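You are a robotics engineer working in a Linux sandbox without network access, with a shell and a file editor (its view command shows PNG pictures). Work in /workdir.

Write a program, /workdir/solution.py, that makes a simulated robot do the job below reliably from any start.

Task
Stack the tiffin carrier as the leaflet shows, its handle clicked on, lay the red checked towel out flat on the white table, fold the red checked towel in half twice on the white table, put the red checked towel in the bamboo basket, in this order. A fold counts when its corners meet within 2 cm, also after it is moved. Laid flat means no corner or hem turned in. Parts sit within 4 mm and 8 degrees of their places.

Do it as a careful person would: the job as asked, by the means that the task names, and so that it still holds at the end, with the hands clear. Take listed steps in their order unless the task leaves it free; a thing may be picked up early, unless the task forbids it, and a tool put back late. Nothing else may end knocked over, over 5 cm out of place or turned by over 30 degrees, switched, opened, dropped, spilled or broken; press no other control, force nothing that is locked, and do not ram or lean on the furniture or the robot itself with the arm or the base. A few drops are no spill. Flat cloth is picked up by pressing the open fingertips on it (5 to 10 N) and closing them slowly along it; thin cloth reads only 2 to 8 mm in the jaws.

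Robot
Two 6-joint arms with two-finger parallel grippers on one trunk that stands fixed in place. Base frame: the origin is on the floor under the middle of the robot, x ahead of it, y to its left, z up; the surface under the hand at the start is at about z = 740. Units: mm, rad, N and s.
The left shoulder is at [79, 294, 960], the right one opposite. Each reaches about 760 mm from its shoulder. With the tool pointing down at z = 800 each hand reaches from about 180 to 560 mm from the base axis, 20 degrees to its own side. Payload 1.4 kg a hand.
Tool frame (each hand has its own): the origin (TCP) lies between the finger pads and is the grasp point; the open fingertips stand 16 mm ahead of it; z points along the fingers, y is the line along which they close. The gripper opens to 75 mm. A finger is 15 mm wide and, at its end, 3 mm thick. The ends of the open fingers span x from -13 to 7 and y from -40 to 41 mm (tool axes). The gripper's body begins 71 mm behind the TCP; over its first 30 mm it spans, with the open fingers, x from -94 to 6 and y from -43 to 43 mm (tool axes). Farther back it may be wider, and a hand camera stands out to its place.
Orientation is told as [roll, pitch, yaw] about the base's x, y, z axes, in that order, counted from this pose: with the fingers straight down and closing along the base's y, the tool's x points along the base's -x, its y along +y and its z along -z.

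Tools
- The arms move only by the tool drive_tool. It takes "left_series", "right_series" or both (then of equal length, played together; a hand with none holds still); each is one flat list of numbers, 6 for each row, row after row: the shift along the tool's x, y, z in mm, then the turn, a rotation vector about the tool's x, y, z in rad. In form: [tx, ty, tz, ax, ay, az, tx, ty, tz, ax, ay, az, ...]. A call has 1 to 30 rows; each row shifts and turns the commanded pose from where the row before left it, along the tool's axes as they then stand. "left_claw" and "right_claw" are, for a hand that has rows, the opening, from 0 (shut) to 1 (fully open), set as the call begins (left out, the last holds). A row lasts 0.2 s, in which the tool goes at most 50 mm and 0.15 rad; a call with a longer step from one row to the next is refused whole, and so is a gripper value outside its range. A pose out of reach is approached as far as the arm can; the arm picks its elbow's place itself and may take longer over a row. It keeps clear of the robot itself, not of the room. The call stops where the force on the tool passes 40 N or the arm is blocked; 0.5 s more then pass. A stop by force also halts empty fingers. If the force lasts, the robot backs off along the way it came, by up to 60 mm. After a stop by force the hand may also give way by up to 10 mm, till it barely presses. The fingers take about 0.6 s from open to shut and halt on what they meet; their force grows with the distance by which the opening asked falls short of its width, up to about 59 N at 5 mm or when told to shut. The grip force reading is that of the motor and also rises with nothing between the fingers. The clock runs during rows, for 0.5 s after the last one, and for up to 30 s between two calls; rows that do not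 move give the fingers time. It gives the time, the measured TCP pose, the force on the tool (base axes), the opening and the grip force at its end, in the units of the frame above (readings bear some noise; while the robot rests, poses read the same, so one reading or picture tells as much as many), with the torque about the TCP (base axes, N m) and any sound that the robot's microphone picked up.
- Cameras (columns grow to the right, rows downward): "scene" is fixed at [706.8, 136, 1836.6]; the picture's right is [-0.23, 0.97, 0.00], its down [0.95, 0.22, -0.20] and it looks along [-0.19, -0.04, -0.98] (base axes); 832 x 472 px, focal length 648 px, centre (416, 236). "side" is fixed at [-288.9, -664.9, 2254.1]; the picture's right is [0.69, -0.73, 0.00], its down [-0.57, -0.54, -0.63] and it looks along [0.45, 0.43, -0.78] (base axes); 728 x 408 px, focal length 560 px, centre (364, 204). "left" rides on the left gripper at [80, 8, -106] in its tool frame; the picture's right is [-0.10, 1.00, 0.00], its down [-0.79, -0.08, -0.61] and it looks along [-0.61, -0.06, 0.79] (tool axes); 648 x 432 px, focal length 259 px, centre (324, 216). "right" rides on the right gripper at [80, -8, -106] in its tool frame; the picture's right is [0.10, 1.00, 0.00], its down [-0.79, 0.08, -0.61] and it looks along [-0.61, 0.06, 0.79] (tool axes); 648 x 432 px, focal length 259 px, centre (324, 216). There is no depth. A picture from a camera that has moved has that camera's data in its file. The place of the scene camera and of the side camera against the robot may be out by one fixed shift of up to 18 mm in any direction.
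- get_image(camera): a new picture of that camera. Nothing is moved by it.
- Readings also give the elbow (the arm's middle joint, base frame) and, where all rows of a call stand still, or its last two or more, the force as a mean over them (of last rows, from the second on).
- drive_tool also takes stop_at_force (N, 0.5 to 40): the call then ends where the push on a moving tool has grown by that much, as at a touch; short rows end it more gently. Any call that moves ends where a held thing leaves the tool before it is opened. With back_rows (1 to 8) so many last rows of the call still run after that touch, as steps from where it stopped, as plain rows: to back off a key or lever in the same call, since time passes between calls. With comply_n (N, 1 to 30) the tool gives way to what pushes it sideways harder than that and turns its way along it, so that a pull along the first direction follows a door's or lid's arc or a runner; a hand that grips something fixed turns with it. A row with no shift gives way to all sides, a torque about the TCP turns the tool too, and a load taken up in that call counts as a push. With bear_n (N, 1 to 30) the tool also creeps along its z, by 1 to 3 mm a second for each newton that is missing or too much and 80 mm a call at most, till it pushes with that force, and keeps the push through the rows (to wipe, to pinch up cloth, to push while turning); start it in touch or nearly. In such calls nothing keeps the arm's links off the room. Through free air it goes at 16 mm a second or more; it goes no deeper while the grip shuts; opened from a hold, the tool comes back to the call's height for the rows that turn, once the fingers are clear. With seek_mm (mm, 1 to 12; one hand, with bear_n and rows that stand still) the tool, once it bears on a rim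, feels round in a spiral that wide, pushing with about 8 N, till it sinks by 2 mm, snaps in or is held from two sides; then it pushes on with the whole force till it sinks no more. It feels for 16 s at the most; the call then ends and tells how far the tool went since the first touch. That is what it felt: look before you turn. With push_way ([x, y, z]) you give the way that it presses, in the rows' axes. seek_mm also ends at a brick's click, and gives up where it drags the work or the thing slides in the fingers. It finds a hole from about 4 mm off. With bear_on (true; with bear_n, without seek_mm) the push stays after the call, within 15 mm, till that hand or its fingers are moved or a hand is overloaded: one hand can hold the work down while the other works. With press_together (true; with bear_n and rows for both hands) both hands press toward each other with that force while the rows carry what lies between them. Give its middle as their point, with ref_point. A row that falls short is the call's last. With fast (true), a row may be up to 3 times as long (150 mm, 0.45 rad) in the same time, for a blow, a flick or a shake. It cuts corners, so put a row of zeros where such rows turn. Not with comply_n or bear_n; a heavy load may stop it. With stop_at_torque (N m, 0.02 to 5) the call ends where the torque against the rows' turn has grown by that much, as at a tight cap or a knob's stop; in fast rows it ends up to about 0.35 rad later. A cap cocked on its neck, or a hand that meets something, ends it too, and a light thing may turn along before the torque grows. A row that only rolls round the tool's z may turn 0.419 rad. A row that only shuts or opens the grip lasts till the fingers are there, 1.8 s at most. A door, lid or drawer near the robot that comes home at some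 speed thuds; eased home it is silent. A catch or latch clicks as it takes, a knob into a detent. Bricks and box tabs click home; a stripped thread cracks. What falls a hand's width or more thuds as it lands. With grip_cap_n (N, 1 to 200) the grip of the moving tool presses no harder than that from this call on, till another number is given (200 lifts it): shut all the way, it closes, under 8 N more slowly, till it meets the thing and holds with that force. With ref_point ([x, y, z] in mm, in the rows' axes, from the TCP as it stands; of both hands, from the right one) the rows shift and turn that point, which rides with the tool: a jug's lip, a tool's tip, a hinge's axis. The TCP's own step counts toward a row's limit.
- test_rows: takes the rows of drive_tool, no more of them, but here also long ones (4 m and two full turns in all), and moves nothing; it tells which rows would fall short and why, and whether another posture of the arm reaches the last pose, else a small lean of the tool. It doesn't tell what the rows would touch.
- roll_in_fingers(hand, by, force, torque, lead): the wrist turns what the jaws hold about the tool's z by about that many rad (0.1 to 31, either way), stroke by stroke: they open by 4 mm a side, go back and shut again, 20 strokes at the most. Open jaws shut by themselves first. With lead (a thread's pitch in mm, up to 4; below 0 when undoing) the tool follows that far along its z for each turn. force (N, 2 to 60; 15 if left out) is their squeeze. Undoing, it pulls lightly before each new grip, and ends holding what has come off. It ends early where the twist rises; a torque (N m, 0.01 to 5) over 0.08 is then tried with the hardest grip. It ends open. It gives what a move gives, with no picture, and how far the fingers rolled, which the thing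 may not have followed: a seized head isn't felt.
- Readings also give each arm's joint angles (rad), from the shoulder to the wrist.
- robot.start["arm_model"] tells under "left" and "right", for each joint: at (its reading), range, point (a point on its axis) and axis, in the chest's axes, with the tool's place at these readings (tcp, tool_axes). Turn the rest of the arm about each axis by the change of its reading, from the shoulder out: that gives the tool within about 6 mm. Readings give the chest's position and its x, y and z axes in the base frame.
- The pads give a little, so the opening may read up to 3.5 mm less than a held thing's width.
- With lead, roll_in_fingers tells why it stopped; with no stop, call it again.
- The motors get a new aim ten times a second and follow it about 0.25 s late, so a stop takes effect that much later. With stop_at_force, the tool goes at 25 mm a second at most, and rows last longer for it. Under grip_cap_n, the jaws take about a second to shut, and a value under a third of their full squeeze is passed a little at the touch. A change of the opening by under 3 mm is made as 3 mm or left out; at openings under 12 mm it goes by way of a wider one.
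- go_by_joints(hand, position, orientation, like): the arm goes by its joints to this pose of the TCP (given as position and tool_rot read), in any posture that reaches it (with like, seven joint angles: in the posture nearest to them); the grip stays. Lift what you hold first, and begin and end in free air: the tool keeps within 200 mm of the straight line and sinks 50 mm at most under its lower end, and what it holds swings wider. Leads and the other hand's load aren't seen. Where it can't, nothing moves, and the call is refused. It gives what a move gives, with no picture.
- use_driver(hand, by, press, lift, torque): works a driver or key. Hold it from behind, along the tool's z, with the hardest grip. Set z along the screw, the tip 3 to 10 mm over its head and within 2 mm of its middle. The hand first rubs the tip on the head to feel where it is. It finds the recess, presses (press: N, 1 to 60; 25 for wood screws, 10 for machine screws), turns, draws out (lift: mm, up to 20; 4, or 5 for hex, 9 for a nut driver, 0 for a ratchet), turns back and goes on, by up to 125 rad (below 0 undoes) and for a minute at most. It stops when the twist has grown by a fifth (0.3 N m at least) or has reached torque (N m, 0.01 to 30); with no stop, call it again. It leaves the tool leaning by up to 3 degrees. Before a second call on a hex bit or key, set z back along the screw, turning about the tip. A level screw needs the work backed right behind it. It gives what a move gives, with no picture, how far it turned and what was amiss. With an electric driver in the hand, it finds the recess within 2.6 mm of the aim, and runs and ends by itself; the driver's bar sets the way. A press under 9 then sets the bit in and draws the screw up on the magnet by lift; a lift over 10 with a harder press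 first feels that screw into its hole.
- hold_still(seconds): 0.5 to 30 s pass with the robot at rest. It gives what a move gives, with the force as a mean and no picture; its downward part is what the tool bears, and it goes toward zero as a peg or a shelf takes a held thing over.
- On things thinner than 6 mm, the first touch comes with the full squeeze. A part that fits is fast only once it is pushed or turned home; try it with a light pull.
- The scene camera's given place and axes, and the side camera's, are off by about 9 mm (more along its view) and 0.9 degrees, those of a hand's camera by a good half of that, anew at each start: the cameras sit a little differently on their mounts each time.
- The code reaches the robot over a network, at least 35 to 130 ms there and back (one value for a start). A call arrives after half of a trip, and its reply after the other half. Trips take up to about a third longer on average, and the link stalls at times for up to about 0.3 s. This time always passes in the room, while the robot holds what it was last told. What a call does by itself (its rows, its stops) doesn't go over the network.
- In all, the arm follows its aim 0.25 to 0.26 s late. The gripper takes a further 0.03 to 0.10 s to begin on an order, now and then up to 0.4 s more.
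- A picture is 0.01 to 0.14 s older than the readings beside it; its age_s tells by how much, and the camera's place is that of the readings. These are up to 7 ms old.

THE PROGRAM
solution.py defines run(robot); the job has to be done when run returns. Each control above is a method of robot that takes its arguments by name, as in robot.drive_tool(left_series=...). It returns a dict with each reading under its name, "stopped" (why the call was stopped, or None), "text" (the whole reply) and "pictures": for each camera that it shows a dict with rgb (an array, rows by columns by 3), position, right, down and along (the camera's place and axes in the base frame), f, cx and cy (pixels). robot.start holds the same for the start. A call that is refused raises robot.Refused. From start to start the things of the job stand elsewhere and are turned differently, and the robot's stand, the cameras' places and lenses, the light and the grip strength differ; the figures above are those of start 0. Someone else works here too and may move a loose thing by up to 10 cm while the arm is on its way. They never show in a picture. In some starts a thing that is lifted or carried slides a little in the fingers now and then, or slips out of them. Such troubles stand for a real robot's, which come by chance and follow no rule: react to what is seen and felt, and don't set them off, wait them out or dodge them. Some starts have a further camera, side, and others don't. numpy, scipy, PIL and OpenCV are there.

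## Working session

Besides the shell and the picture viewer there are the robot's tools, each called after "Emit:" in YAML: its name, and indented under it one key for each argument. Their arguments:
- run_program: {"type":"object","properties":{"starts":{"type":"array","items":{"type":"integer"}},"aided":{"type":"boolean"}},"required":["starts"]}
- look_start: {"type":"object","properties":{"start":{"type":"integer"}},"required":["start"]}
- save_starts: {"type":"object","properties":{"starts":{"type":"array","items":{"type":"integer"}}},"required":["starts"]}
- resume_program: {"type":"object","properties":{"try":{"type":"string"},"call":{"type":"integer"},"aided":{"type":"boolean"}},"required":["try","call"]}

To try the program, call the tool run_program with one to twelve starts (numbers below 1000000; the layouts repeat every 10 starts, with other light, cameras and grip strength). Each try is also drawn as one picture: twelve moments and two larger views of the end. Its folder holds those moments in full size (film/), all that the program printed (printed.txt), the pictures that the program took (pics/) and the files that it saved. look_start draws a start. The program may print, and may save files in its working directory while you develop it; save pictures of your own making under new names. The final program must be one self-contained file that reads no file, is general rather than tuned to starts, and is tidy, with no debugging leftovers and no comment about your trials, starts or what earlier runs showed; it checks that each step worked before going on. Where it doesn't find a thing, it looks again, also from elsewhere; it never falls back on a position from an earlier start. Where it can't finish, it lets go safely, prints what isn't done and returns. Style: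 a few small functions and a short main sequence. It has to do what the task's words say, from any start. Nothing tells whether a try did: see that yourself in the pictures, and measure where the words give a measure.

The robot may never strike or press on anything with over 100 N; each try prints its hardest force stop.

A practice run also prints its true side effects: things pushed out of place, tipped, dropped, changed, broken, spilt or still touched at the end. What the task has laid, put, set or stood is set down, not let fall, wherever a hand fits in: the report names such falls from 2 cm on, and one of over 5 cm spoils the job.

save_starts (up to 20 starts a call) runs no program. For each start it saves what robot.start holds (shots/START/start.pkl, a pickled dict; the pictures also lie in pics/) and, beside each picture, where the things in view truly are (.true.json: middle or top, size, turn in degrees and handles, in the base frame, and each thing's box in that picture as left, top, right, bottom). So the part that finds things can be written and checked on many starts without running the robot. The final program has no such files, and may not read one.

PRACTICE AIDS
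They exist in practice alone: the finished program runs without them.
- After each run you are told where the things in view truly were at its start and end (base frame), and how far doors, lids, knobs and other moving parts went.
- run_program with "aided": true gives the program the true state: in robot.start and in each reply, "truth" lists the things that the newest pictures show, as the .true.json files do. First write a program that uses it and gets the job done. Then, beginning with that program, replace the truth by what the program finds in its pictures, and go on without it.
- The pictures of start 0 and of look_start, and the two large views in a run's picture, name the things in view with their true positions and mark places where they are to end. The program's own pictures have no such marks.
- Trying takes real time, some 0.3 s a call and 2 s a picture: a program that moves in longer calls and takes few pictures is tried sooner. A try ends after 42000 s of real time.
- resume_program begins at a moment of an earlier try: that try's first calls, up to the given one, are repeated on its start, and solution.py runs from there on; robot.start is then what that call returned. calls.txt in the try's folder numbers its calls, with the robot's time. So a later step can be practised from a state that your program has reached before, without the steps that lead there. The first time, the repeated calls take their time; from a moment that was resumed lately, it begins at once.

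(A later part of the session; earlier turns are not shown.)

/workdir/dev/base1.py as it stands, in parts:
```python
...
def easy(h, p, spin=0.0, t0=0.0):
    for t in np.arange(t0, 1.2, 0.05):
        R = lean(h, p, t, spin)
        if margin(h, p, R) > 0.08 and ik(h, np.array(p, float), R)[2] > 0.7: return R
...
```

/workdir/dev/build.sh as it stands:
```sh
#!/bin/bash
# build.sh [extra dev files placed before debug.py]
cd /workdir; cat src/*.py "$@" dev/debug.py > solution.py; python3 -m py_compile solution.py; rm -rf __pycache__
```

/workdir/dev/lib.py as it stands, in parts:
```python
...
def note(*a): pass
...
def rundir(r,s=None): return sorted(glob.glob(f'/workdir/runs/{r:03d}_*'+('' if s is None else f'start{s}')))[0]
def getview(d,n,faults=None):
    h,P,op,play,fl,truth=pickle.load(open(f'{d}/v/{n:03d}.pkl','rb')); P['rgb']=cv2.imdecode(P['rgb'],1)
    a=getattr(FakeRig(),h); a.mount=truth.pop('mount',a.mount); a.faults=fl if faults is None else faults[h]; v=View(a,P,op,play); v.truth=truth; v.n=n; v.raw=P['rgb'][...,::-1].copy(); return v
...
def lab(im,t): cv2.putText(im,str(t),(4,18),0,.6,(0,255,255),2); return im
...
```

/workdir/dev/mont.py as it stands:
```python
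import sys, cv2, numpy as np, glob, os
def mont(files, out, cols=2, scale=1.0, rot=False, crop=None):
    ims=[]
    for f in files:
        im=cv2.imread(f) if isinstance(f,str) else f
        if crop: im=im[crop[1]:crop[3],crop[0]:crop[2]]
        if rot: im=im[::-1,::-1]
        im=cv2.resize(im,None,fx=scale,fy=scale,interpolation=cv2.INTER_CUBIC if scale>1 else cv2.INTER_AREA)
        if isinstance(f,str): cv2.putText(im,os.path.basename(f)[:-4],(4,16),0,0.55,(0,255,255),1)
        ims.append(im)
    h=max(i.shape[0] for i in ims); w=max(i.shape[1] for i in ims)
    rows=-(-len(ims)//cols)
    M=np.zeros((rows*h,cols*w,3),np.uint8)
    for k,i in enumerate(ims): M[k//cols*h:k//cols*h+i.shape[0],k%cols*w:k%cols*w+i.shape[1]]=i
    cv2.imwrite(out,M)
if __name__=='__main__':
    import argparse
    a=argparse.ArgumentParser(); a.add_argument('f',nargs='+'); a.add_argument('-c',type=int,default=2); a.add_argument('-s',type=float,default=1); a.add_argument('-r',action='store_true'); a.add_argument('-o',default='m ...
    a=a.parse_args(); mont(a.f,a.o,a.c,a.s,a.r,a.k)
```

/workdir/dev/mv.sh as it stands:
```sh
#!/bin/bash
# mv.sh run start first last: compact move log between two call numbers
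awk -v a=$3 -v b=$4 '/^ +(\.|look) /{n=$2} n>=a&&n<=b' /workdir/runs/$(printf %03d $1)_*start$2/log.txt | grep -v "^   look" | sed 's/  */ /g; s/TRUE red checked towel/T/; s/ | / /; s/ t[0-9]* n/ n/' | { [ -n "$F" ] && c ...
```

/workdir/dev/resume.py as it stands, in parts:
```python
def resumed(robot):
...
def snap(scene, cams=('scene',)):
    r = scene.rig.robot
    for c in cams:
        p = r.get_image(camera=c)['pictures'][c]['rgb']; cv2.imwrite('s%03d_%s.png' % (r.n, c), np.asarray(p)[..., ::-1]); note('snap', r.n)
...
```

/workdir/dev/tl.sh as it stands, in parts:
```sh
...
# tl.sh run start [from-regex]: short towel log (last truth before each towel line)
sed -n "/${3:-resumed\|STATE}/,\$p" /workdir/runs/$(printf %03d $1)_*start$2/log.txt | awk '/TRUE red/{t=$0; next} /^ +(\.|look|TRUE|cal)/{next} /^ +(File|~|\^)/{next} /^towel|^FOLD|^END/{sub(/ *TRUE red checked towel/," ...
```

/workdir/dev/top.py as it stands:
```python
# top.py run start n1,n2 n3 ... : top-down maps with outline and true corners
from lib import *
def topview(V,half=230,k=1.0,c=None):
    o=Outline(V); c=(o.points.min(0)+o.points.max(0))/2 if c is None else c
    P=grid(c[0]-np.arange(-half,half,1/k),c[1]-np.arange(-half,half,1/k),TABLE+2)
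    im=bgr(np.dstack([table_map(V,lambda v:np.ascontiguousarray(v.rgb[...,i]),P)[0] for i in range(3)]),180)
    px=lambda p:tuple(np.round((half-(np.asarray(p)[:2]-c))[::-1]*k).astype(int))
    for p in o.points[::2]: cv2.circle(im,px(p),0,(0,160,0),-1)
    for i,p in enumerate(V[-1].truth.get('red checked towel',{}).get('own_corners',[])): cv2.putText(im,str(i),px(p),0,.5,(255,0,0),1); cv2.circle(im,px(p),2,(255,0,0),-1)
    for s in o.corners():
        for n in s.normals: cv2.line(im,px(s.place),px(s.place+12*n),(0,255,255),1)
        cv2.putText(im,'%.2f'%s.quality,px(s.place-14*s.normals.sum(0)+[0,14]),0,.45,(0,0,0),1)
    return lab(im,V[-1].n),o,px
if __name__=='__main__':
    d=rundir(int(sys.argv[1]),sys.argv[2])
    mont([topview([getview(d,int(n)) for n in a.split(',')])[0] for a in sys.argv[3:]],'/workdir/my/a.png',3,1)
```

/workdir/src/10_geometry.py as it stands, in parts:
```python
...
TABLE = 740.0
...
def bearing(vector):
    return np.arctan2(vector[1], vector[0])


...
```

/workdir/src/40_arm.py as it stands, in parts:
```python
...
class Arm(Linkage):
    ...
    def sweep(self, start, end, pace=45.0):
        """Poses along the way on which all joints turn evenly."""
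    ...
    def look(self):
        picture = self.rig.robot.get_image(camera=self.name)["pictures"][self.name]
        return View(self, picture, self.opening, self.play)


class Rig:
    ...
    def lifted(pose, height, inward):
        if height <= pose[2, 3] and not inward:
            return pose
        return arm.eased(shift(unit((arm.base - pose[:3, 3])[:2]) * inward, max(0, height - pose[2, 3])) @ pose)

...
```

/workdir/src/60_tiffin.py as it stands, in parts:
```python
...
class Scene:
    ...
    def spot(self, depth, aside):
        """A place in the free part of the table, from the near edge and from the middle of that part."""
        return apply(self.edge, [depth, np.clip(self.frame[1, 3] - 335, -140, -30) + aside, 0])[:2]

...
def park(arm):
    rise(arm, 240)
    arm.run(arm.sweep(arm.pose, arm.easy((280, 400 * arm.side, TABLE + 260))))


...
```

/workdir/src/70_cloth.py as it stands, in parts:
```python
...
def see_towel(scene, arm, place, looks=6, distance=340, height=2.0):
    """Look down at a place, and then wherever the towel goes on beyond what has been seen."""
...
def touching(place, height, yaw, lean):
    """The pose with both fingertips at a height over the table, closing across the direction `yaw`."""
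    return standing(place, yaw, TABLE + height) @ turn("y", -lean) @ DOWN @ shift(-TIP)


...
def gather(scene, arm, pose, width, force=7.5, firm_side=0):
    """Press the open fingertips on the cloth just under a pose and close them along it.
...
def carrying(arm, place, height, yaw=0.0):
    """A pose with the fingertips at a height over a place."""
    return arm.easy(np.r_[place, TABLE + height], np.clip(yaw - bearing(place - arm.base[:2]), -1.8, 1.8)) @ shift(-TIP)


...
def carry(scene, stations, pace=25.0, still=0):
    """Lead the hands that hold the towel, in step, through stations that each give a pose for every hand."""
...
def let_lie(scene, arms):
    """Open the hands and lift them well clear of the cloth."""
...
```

```bash
cd /workdir; cat dev/vw.py dev/tops.py dev/t51.py dev/lib.py; tail -3 runs/039_*start42/calls.txt | cut -c1-200; ls runs/039_*start42 | head -30
```

```text
# vw.py run start n1 n2-n3 ... [tK: K-th towel map] [cN] [sF]: hand views + top maps
from top import *
d=rundir(int(sys.argv[1]),sys.argv[2]); A=sys.argv[3:]
c=[int(a[1:]) for a in A if a[0]=='c'] or [3]; s=[float(a[1:]) for a in A if a[0]=='s'] or [.6]; ims=[]
S={int(os.path.basename(f)[1:].split('_')[0]):f for f in glob.glob(d+'/s[0-9]*.png')}
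for a in A:
    if a[0].isdigit():
        for n in sorted(looks(d)+list(S)):
            if int(a.split('-')[0])<=n<=int(a.split('-')[-1]): ims.append(lab(cv2.resize(cv2.imread(S[n]),(648,368),interpolation=cv2.INTER_AREA) if n in S else getview(d,n).raw[:368].copy(),n))
    if a[0]=='t':
        l=[l.split()[1] for l in open(d+'/log.txt') if l.startswith('towel')][int(a[1:])]
        t=topview([getview(d,int(n)) for n in l.split(',')],230,648/460)[0]; ims.append(t[140:508,:648].copy())
mont(ims,'/workdir/my/a.png',c[0],s[0])
# tops.py run:start[:k1,k2] ... [cN] [pN]: all 'towel' looks of runs
from top import *
A=sys.argv[1:]; c=([int(a[1:]) for a in A if a[0]=='c'] or [4])[0]; p=([int(a[1:]) for a in A if a[0]=='p'] or [340])[0]; h=([int(a[1:]) for a in A if a[0]=='h'] or [250])[0]; ims=[]
for a in A:
    if not a[0].isdigit(): continue
    r,s,*k=a.split(':'); d=rundir(int(r),s); L=[l.split()[1] for l in open(d+'/log.txt') if l.startswith('towel')]
    if k: L=[L[int(i)] for i in k[0].split(',')]
    ims+=[topview([getview(d,int(n)) for n in l.split(',')],h,p/2/h)[0] for l in L]
mont(ims,'/workdir/my/a.png',min(c,len(ims)),1)
from lib import *
ims=[]
for a in sys.argv[1:]:
    r,s=a.split(':'); d=rundir(int(r),s); L=open(d+'/log.txt').read().split('STEP fold_again')[-1].split('STEP')[0]
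    N=[int(l.split()[1]) for l in L.split('\n') if l.startswith('   look')]
    for n in N[:5]: ims.append(lab(cv2.resize(getview(d,n).raw[0:300,104:544],None,fx=.6,fy=.6,interpolation=cv2.INTER_AREA),n))
    n=N[5]; ims.append(lab(getview(d,n).raw[0:180,192:456].copy(),n))
mont(ims,'/workdir/my/a.png',6,1)
import glob,pickle,sys,time,json,os
os.environ['OPENBLAS_NUM_THREADS']='1'
for _f in sorted(glob.glob('/workdir/src/*.py')): exec(compile(open(_f).read(),_f,'exec'))
from mont import mont
np.set_printoptions(precision=2,suppress=True,linewidth=170)
def bgr(x,g=150): return np.clip(x[...,::-1]*g,0,255).astype(np.uint8).copy()
def note(*a): pass
class FakeRig:
    def __init__(s):
        s.readings=pickle.load(open('/workdir/shots/0/start.pkl','rb')); s.left,s.right=s.arms=Arm(s,'left'),Arm(s,'right')
def rundir(r,s=None): return sorted(glob.glob(f'/workdir/runs/{r:03d}_*'+('' if s is None else f'start{s}')))[0]
def getview(d,n,faults=None):
    h,P,op,play,fl,truth=pickle.load(open(f'{d}/v/{n:03d}.pkl','rb')); P['rgb']=cv2.imdecode(P['rgb'],1)
    a=getattr(FakeRig(),h); a.mount=truth.pop('mount',a.mount); a.faults=fl if faults is None else faults[h]; v=View(a,P,op,play); v.truth=truth; v.n=n; v.raw=P['rgb'][...,::-1].copy(); return v
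def looks(d): return sorted(int(os.path.basename(f)[:-4]) for f in glob.glob(d+'/v/*.pkl'))
def lab(im,t): cv2.putText(im,str(t),(4,18),0,.6,(0,255,255),2); return im
def dots(im,v,X,col=(0,255,255),k=1):
    for p in v.pixels(X).reshape(-1,2): cv2.circle(im,tuple(np.clip(np.round((p+.5)*k-.5),-99,9999).astype(int)),1,col,-1)
import re
def PP(t):
    x,y,z,a,b,c=map(float,re.findall(r'-?\d+\.\d+',t)[:6]); return shift(x,y,z)@turn('z',np.radians(a))@turn('y',np.radians(b))@turn('x',np.radians(c))
def rigid(A,B):
    a,b=A.mean(0),B.mean(0); H=(A-a).T@(B-b); th=np.arctan2(H[0,1]-H[1,0],H[0,0]+H[1,1]); return shift(b,0)@turn('z',th)@shift(-a,0)
def surveyed(r,s):
    """calibrated survey views, gauge (mine->truth), truth"""
    d=rundir(r,s); f=f'/workdir/my/cal_{r}_{s}.pkl'; N=looks(d)[:11]
    if not os.path.exists(f):
        V=[getview(d,n) for n in N]; rig=FakeRig()
        for v in V: v.arm=getattr(rig,v.arm.name)
        tips=[(W[0],fingertip_pixels(W)) for W in (V[:5],V[5:])]
        for _ in range(2):
            S=[(v,find_tiers(v)) for v in V]; calibrate(rig.arms,S,tips)
        C=np.array([np.median([rim_centre(v,t[k],TABLE+RIM_HEIGHT) for v,t in S if k in t],0)[:2] for k in TIERS])
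        pickle.dump(({a.name:a.faults for a in rig.arms},rigid(C,np.array([V[-1].truth[k]['centre'][:2] for k in TIERS]))),open(f,'wb'))
    F,G=pickle.load(open(f,'rb')); V=[getview(d,n,F) for n in N]
    return V,G,V[-1].truth
SETS=[(7,0),(8,1),(8,2),(8,3),(7,4),(8,5),(8,6),(8,7),(8,8),(8,9)]
def gauge_of(d):
    L=open(d+'/log.txt').read().split('\n'); lk=None
    for l in L:
        if l.startswith('   look'): lk=int(l.split()[1])
        if l.startswith('survey'): break
    sv=[PP(t) for t in re.findall('<.*?>',l)][:4]; v=getview(d,lk)
    return rigid(np.array([p[:2,3] for p in sv]),np.array([v.truth[k]['centre'][:2] for k in ('tiffin frame',)+TIERS]))
def held_views(r,s):
    d=rundir(r,s); G=gauge_of(d); out=[]; k=-1; name=''; prev=None
    for l in open(d+'/log.txt'):
        if l.startswith('nominal'): k+=1; name=TIERS[k]; prev=PP(l)@DOWN
        if l.startswith('take'): name=l[5:].split(' left')[0].split(' right')[0]; prev=PP(l)@DOWN
        if l.startswith('   look'): n=int(l.split()[1])
        if l.startswith('held'):
            g=PP(l)@DOWN; v=getview(d,n); v.arm.held=Tier('a',0) if 'tier' in name else Lid('l',0); v.arm.hold=g
            v.torques=v.arm.weight_torques(v.angles+v.arm.faults[:6]); v.place(v.arm.faults); out.append((name,v,prev,g,G)); prev=g
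    return out
def scene_of(r,s,name='state*.pkl'):
    S=pickle.load(open(sorted(glob.glob(rundir(r,s)+'/'+name))[-1],'rb')); scene=Scene(FakeRig())
    for arm,f,m in zip(scene.rig.arms,S['faults'],S['mounts']): arm.faults,arm.mount=f,m
    scene.frame,scene.edge=S['frame'],S['edge']; scene.mounted,scene.loose=scene.loose,[]
    for part in scene.mounted: part.pose=raised(scene.frame,part.seat)
    return scene
def before(d,pat,k):
    N=[];out=[]
    for l in open(d+'/log.txt'):
        if l.startswith('   look'): N.append(int(l.split()[1]))
        if re.match(pat,l): out.append((N[-k:],l))
    return out
def views_after(d,N):
    h=getview(d,N[-1]).arm.name; nxt=[n for n in looks(d) if n>N[-1]][:8]
    F=[v.arm.faults for v in (getview(d,n) for n in nxt) if v.arm.name==h]
    return [getview(d,n,{h:F[0]} if F else None) for n in N]
691 966.3 s drive_tool
692 968.1 s drive_tool
693 972.4 s drive_tool
calls.txt
film.png
log.txt
printed.txt
solution.py
state245.pkl
state250.pkl
state273.pkl
state343.pkl
state414.pkl
state482.pkl
state491.pkl
state530.pkl
state597.pkl
state640.pkl
state678.pkl
v
```

```bash
cd /workdir; cp -r src my/src_1630; cat > dev/x22.py <<'E'
CALL = 640
def tc(scene, tag):
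    snap(scene); c = np.array(scene.rig.robot.truth['red checked towel']['own_corners']); note('TC', tag, c, cdist(c, c).max())
def run(robot):
    scene = resumed(robot); left, right = arms = scene.rig.arms; arm = right
    strip = scene.towel
    def at(ahead, height):
        return touching(strip.middle + ahead * strip.axes[0], height, bearing(strip.axes[0]), 0.25)
    tc(scene, 'start')
    left.run(left.sweep(left.pose, left.easy((330, 190, TABLE + 250), spin=-1.2, roll=0.0)), claw=0); left.look()
    gather(scene, arm, at(strip.sizes[0] / 2 - 16, 5), 72, 9.5); tc(scene, 'pinched'); left.look()
    for h in (60, 120, 190, 260):
        carry(scene, [lifted(scene, h)], still=1); arm.look(); left.look(); tc(scene, h)
    park(left)
    st = lambda depth, height: {right: carrying(right, scene.spot(depth, 30), height, np.pi / 2)}
    carry(scene, [st(-50, 250)], still=2); tc(scene, 'turned')
    carry(scene, [st(*p) for p in ((-50, 120), (45, 70), (180, 26), (240, 12))], pace=18); arm.look(); tc(scene, 'laid')
    let_lie(scene, [right]); tc(scene, 'free')
    see_towel(scene, right, scene.spot(130, 30), looks=1, height=8)
E
dev/build.sh dev/resume.py dev/x22.py; ls runs | grep 039_start42
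```

```text
039_start42
```

Emit:
resume_program:
  try: "039_start42"
  call: 640
  aided: true

```text
start 42: the program ran to its end; ended at 930 s after 40 calls; force stops 0; side effects: none; picture: runs/040_start42/film.png
truly, at the start (base frame, mm): tiffin frame middle [428.0, 251.0, 831.0], turned -90.0 degrees; rice tier middle [435.0, -61.0, 766.0], turned -174.0 degrees; rendang tier middle [440.0, 104.0, 766.0], turned 178.0 degrees; green bean tier middle [560.0, 250.0, 766.0], turned -90.0 degrees; tiffin lid middle [587.0, -80.0, 753.0], turned -93.0 degrees; tiffin handle middle [580.0, 66.0, 749.0], turned -93.0 degrees; red checked towel middle [528.0, -257.0, 761.0], its own corners [[620.0, -216.0, 749.0], [563.0, -285.0, 741.0], [431.0, -335.0, 741.0], [567.0, -179.0, 741.0]], 20% lying open; white table top [737.0, 240.0, 740.0], turned -90.0 degrees; towel basket top [486.0, 472.0, 744.0], turned -81.0 degrees; bamboo basket middle [486.0, 472.0, 757.0], turned -81.0 degrees
truly, at the end (base frame, mm): tiffin frame middle [427.0, 250.0, 831.0], turned -90.0 degrees; rice tier middle [427.0, 251.0, 770.0], turned 89.0 degrees; rendang tier middle [428.0, 249.0, 816.0], turned -91.0 degrees; green bean tier middle [428.0, 251.0, 862.0], turned -90.0 degrees; tiffin lid middle [430.0, 251.0, 895.0], turned -78.0 degrees; tiffin handle middle [427.0, 250.0, 923.0], turned -91.0 degrees; red checked towel middle [495.0, -67.0, 749.0], its own corners [[393.0, -56.0, 741.0], [377.0, -77.0, 741.0], [381.0, -81.0, 743.0], [404.0, -68.0, 741.0]], 25% lying open; white table top [737.0, 240.0, 740.0], turned -90.0 degrees; towel basket top [486.0, 472.0, 744.0], turned -81.0 degrees; bamboo basket middle [486.0, 472.0, 757.0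], turned -81.0 degrees
```

```bash
cd /workdir; grep "^TC\|gather\|^towel" runs/040_start42/log.txt | cut -c1-200; grep "look\|snap" runs/040_start42/log.txt | tr '\n' ' ' | sed 's/  */ /g'; cd dev; python3 vw.py 40 42 640-700 c5 s0.5
```

```text
TC start [[349.0,-262.0,741.0],[365.0,76.0,742.0],[357.0,72.0,742.0],[347.0,-261.0,745.0]] 338.38
gather right <500.5 -94.1 761.7 | y-1.2 p-14.3 r0.0> 72 6.20 651
TC pinched [[380.0,-260.0,741.0],[391.0,69.0,742.0],[387.0,66.0,742.0],[378.0,-259.0,745.0]] 329.19
TC 60 [[394.0,-240.0,741.0],[410.0,51.0,741.0],[405.0,47.0,742.0],[392.0,-238.0,745.0]] 291.44
TC 120 [[417.0,-203.0,741.0],[424.0,-3.0,742.0],[417.0,-6.0,742.0],[415.0,-201.0,745.0]] 200.12
TC 190 [[483.0,-145.0,743.0],[465.0,-116.0,752.0],[456.0,-109.0,757.0],[475.0,-153.0,754.0]] 48.02
TC 260 [[494.0,-148.0,811.0],[475.0,-120.0,819.0],[464.0,-111.0,823.0],[485.0,-153.0,820.0]] 49.12
TC turned [[317.0,-81.0,808.0],[290.0,-89.0,818.0],[269.0,-102.0,820.0],[321.0,-91.0,821.0]] 53.75
TC laid [[393.0,-56.0,741.0],[377.0,-77.0,741.0],[379.0,-80.0,742.0],[404.0,-68.0,741.0]] 28.46
TC free [[393.0,-56.0,741.0],[377.0,-77.0,741.0],[381.0,-81.0,743.0],[404.0,-68.0,741.0]] 28.46
towel 680 ([373.5,-76.0] 0.84) ([473.4,42.0] 0.81) ([514.1,-177.2] 0.72) ([592.1,-25.5] 0.00)
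snap 641 look 643 left look 648 right look 651 right snap 652 look 653 left look 655 right look 656 left snap 657 look 659 right look 660 left snap 661 look 663 right look 664 left snap 665 look 667 right look 668 left snap 669 snap 672 look 674 right snap 675 snap 678 look 680 right 
```

View /workdir/my/a.png

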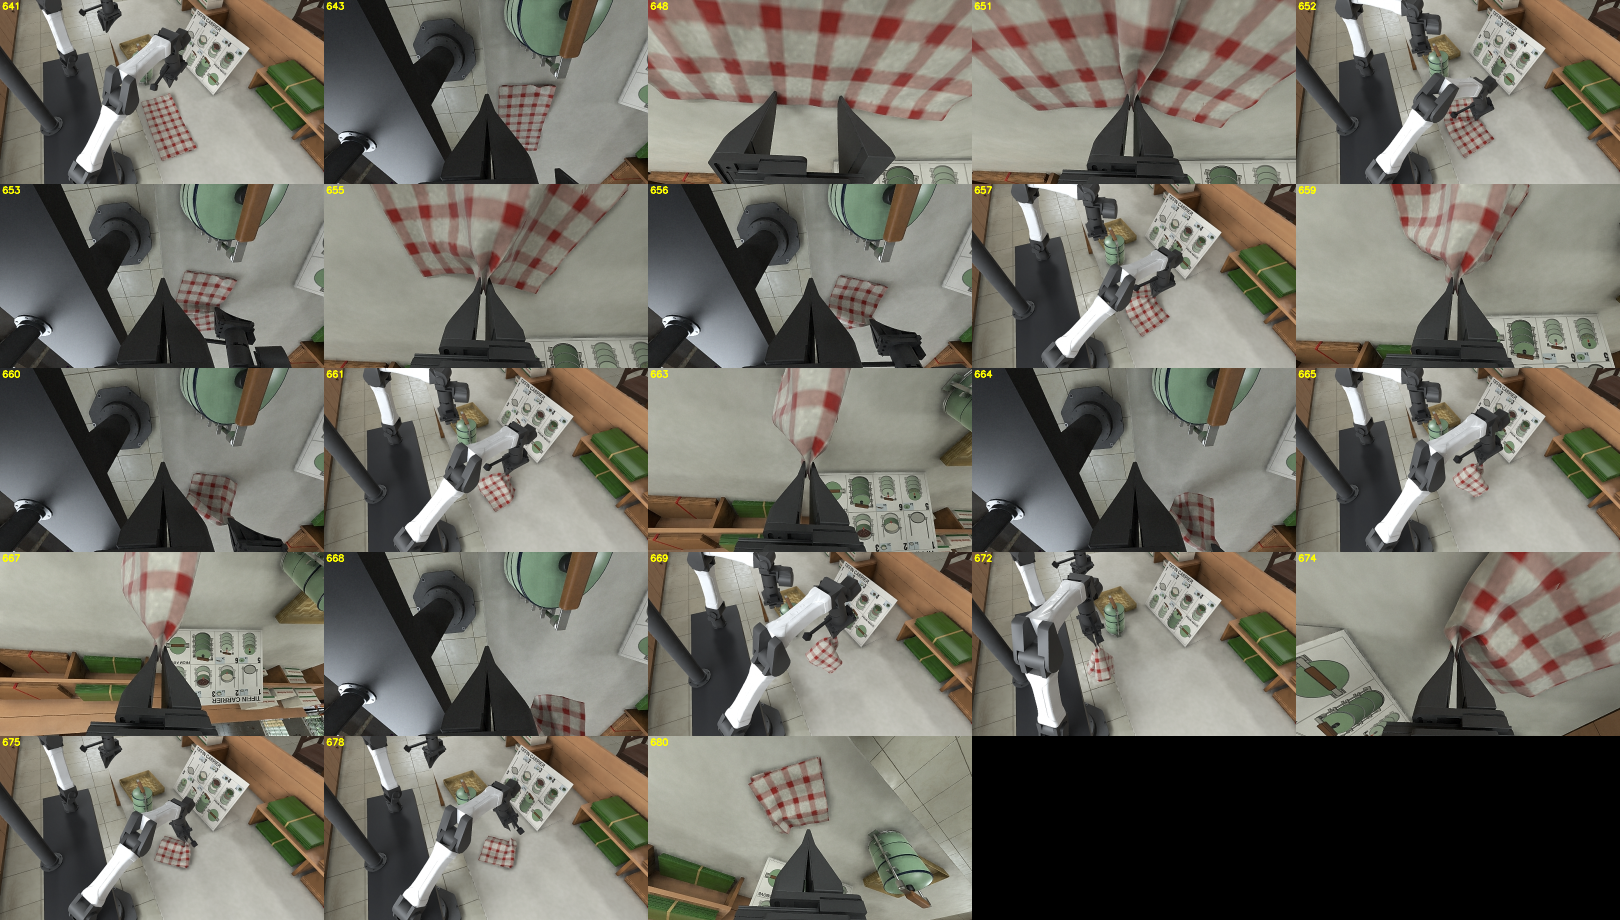

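```bash
cd /workdir/dev; python3 - <<'E'
from top import *
d=rundir(40,42); ims=[]
for n in (648,651,655,659,674): ims.append(lab(getview(d,n).raw[0:330,74:574].copy(),n))
t=topview([getview(d,680)],150,500/300)[0]; ims.append(t[85:415,:500].copy())
mont(ims,'/workdir/my/a.png',3,1)
E
sed -n 1,30p top.py; ./mv.sh 40 42 644 652
```

```text
# top.py run start n1,n2 n3 ... : top-down maps with outline and true corners
from lib import *
def topview(V,half=230,k=1.0,c=None):
    o=Outline(V); c=(o.points.min(0)+o.points.max(0))/2 if c is None else c
    P=grid(c[0]-np.arange(-half,half,1/k),c[1]-np.arange(-half,half,1/k),TABLE+2)
    im=bgr(np.dstack([table_map(V,lambda v:np.ascontiguousarray(v.rgb[...,i]),P)[0] for i in range(3)]),180)
    px=lambda p:tuple(np.round((half-(np.asarray(p)[:2]-c))[::-1]*k).astype(int))
    for p in o.points[::2]: cv2.circle(im,px(p),0,(0,160,0),-1)
    for i,p in enumerate(V[-1].truth.get('red checked towel',{}).get('own_corners',[])): cv2.putText(im,str(i),px(p),0,.5,(255,0,0),1); cv2.circle(im,px(p),2,(255,0,0),-1)
    for s in o.corners():
        for n in s.normals: cv2.line(im,px(s.place),px(s.place+12*n),(0,255,255),1)
        cv2.putText(im,'%.2f'%s.quality,px(s.place-14*s.normals.sum(0)+[0,14]),0,.45,(0,0,0),1)
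    return lab(im,V[-1].n),o,px
if __name__=='__main__':
    d=rundir(int(sys.argv[1]),sys.argv[2])
    mont([topview([getview(d,int(n)) for n in a.split(',')])[0] for a in sys.argv[3:]],'/workdir/my/a.png',3,1)
 . 644 r n5 <497 -91 791 y-0 p-14 r-0> op 71.80
 . 645 r n2 <499 -92 757 y-1 p-14 r-0> op 71.80
 . 646 r n3 <500 -94 745 y-1 p-14 r0> op 71.80
 . 647 r n4 <496 -97 739 y-1 p-13 r0> op 71.80
 . 649 r n1 <496 -96 738 y-1 p-13 r0> op 6.30
 T ([[380,-260,741],[391,70,741],[386,66,742],[378,-259,745]],0.45,764)
 . 650 r n4 <498 -96 741 y-1 p-13 r0> op 6.20
 T ([[380,-260,741],[391,69,742],[387,66,742],[378,-258,745]],0.45,765)
 T ([[380,-260,741],[391,69,742],[387,66,742],[378,-259,745]],0.45,765)
gather right <500.5 -94.1 761.7 y-1.2 p-14.3 r0.0> 72 6.20 651
 T ([[380,-260,741],[391,69,742],[387,66,742],[378,-259,745]],0.45,764)
snap 652
TC pinched [[380.0,-260.0,741.0],[391.0,69.0,742.0],[387.0,66.0,742.0],[378.0,-259.0,745.0]] 329.19
```

View /workdir/my/a.png

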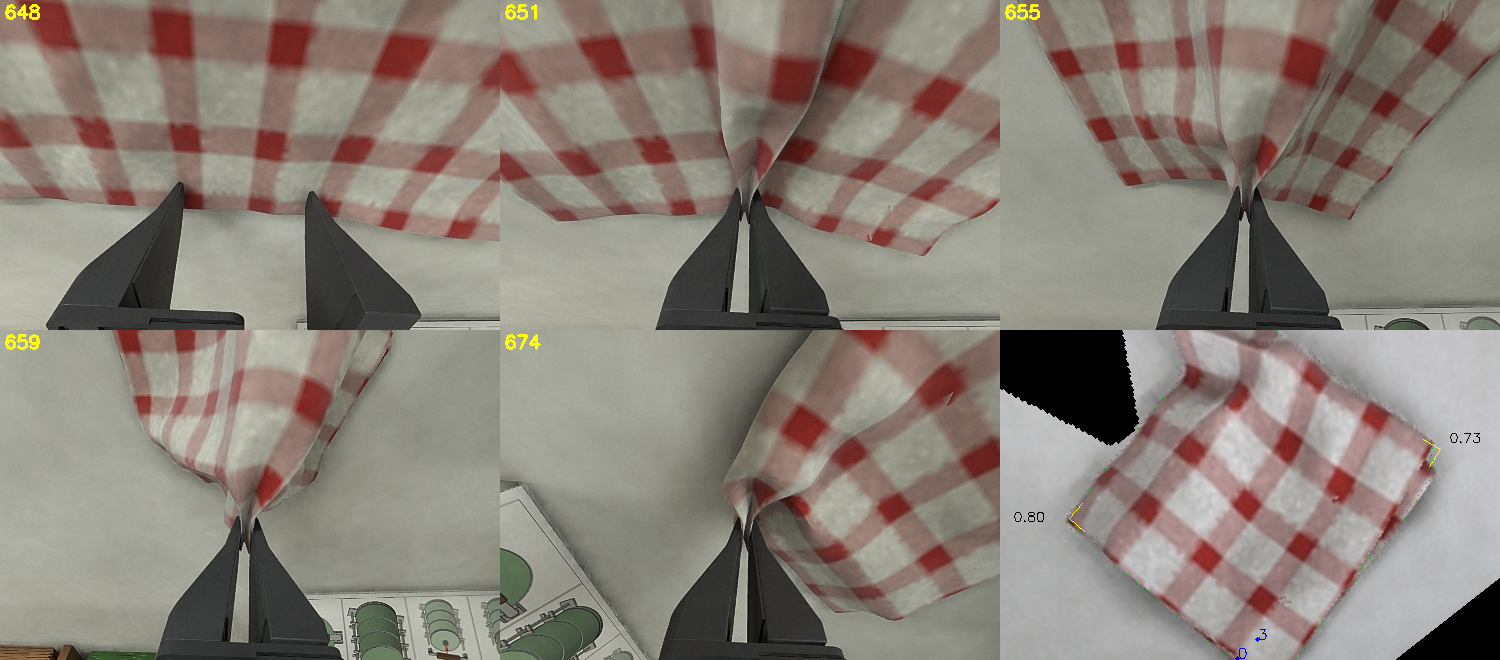

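```bash
cd /workdir; for r in 031 032; do echo == $r; tail -60 runs/${r}_start29/log.txt | grep -v "^   look" | sed 's/  */ /g; s/TRUE red checked towel/T/; s/ F \[[^ ]*//; s/ | / /' | awk '/^ T/{t=$0; next} {if(t)print t; t=""; print}' | cut -c1-120 | tail -42; done | head -c 7000
```

```text
== 031
 . 514 l t666 n3 <510.5 54.7 751.5 y-74.8 p-6.1 r6.2> op 19.50
 . 514 r t666 n3 <516.0 -235.3 753.9 y74.2 p-0.2 r-0.4> op 20.10
 T ([[380,90,741],[398,47,741],[375,-249,747],[365,-244,748]],0.48,774)
 . 515 l t668 n5 <509.4 57.3 804.4 y-74.7 p-5.6 r5.7> op 19.50
 . 515 r t668 n5 <513.1 -236.3 804.8 y74.1 p0.4 r0.5> op 20.10
 T ([[379,90,741],[398,47,741],[375,-249,747],[365,-244,748]],0.51,760)
 . 518 l t670 n8 <513.9 55.4 965.8 y-76.4 p-15.0 r16.0> op 19.50
 . 519 l t674 n13 <278.6 400.0 986.4 y24.0 p-3.2 r0.0> op 19.50
 . 520 r t675 n7 <411.8 -85.4 940.9 y30.9 p-5.7 r0.1> op 0.00
 . 522 r t677 n2 <351.5 -122.7 946.3 y29.8 p-0.5 r-0.1> op 0.00
 . 524 r t678 n4 <454.7 -10.6 933.1 y35.1 p-17.1 r-0.0> op 0.00
towel 521,523,525 ([378.2,-246.8] 0.76) ([389.7,93.9] 0.74) ([535.8,93.3] 0.09) ([529.3,-247.4] 0.00)
STATE 525
[458.2,-76.5] <463.2 -76.8 756.0 y2.3 p0.0 r0.0>
 . 526 r t680 n7 <460.2 -73.7 791.6 y3.1 p-0.4 r-0.3> op 56.40
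 . 527 r t681 n2 <458.2 -76.3 753.9 y2.2 p-0.2 r0.2> op 56.40
 . 528 r t682 n2 <457.4 -77.1 745.6 y2.2 p-0.0 r0.0> op 56.40
 . 529 r t684 n4 <456.9 -77.4 740.6 y2.2 p0.4 r-0.2> op 56.40
 . 530 r t690 n5 <457.5 -76.1 740.7 y2.1 p0.4 r0.2> op 2.40
 T ([[382,76,741],[400,42,741],[379,-246,747],[373,-232,747]],0.46,775)
 . 531 r t692 n4 <457.9 -75.4 743.5 y2.1 p0.5 r0.3> op 2.40
 T ([[382,77,741],[400,42,741],[379,-246,747],[373,-232,747]],0.47,774)
STATE 532
 . 533 r t693 n4 <455.6 -78.9 812.7 y4.3 p0.7 r-0.4> op 2.40
 T ([[365,40,743],[400,41,741],[385,-249,747],[373,-207,747]],0.43,829)
snap 534
 T ([[365,40,743],[400,41,741],[385,-249,747],[372,-207,747]],0.43,829)
 . 536 r t696 n8 <455.6 -79.6 929.1 y7.7 p-7.3 r2.5> op 2.40
 T ([[415,-86,762],[476,-15,741],[481,-176,747],[404,-111,763]],0.16,946)
snap 537
 T ([[415,-86,762],[476,-15,741],[481,-176,747],[404,-111,763]],0.17,946)
 . 539 r t700 n20 <461.0 -263.4 759.5 y0.4 p-1.2 r0.7> op 2.40
 T ([[398,-110,760],[518,-52,741],[490,-203,741],[387,-145,741]],0.28,793)
 . 541 r t702 n3 <460.2 -263.8 758.7 y0.7 p-1.0 r0.7> op 20.40
 T ([[399,-108,759],[518,-52,741],[490,-203,741],[387,-145,741]],0.29,793)
 . 542 r t703 n5 <457.7 -264.3 811.9 y0.8 p-0.2 r0.6> op 20.40
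 . 544 r t705 n4 <428.7 -201.3 943.4 y13.6 p-2.6 r0.1> op 0.00
 . 546 r t706 n2 <483.7 -184.6 944.4 y14.2 p-9.0 r0.1> op 0.00
 . 548 r t707 n3 <373.4 -256.4 941.9 y7.0 p2.7 r-0.3> op 0.00
towel 545,547,549 ([380.0,-275.4] 0.54) ([565.4,-110.5] 0.01) ([551.8,-38.0] 0.01) ([393.4,-94.3] 0.00)
STATE 549
real 309.47
== 032
 TRUE bamboo basket ([465,463,757],-88,0)
resumed 525 <423.6 250.6 740.0 y89.0 p0.0 r0.0> <326.0 0.0 740.0 | y-0.0 p0.0 r0.0> [4.6,0.6]
 . 526 r t680 n5 <514.9 -73.7 790.0 y0.4 p-14.0 r0.1> op 71.70
 . 527 r t681 n2 <515.3 -75.0 755.3 y0.3 p-14.8 r0.2> op 71.70
 . 528 r t682 n3 <514.8 -78.4 745.2 y-0.1 p-14.4 r-0.3> op 71.70
 . 530 r t683 n4 <513.8 -78.6 741.5 y-0.4 p-13.9 r-0.1> op 71.70
 T ([[379,90,741],[398,47,741],[375,-249,747],[365,-244,748]],0.5,760)
 . 531 r t689 n2 <514.2 -78.0 741.2 y-0.4 p-14.0 r0.0> op 4.20
 T ([[409,80,741],[418,34,741],[403,-240,747],[392,-235,749]],0.44,774)
 . 532 r t690 n4 <514.9 -77.8 742.7 y-0.4 p-14.1 r0.1> op 4.20
 T ([[409,80,741],[418,34,741],[403,-240,747],[392,-235,749]],0.44,775)
 . 534 r t692 n3 <513.0 -79.2 755.0 y-0.3 p-13.6 r-0.3> op 4.20
 T ([[409,80,741],[418,34,741],[403,-240,747],[393,-235,749]],0.44,785)
STATE 535
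 . 536 r t693 n1 <513.9 -79.5 756.8 y-0.0 p-13.7 r-0.5> op 45.60
 T ([[409,80,741],[418,34,741],[402,-241,747],[392,-236,749]],0.44,781)
 . 538 r t695 n5 <460.0 -78.0 762.5 y0.3 p-14.7 r-0.3> op 45.60
 . 539 r t696 n3 <460.1 -76.2 752.6 y-0.2 p-14.9 r0.4> op 45.60
 . 540 r t697 n1 <456.9 -77.6 744.3 y-0.1 p-14.1 r-0.0> op 45.60
 . 541 r t697 n1 <457.6 -77.0 745.3 y-0.1 p-14.2 r0.0> op 45.60
 . 543 r t699 n2 <458.0 -76.9 745.4 y-0.2 p-14.3 r0.0> op 2.70
 T ([[402,68,741],[415,24,741],[402,-241,747],[390,-222,746]],0.42,784)
STATE 544
 . 545 r t700 n4 <454.4 -74.0 829.3 y3.9 p0.0 r-0.4> op 2.70
 T ([[368,5,741],[392,-35,741],[400,-192,747],[389,-172,743]],0.28,862)
 . 547 r t702 n8 <456.8 -76.7 925.5 y6.5 p-6.8 r2.9> op 2.70
 T ([[390,-76,783],[386,-104,805],[425,-103,757],[412,-113,781]],08,960)
 . 549 r t707 n20 <461.8 -263.0 757.7 y0.4 p-0.6 r0.5> op 2.70
 T ([[369,-138,745],[384,-185,741],[418,-125,745],[410,-186,741]],0.23,791)
 . 551 r t709 n3 <461.6 -263.1 757.4 y0.4 p-0.6 r0.5> op 19.80
 T ([[369,-137,745],[384,-185,741],[418,-125,745],[410,-186,741]],0.24,790)
 . 552 r t710 n5 <457.9 -263.8 809.9 y0.4 p0.2 r0.5> op 19.80
 T ([[369,-136,745],[384,-185,741],[418,-125,745],[410,-186,741]],0.26,788)
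 . 554 r t712 n4 <429.5 -196.8 942.7 y14.2 p-2.7 r0.1> op 0.00
towel 555 ([377.7,-131.2] 0.76) ([538.5,-280.1] 0.00)
STATE 555
real 178.56
```

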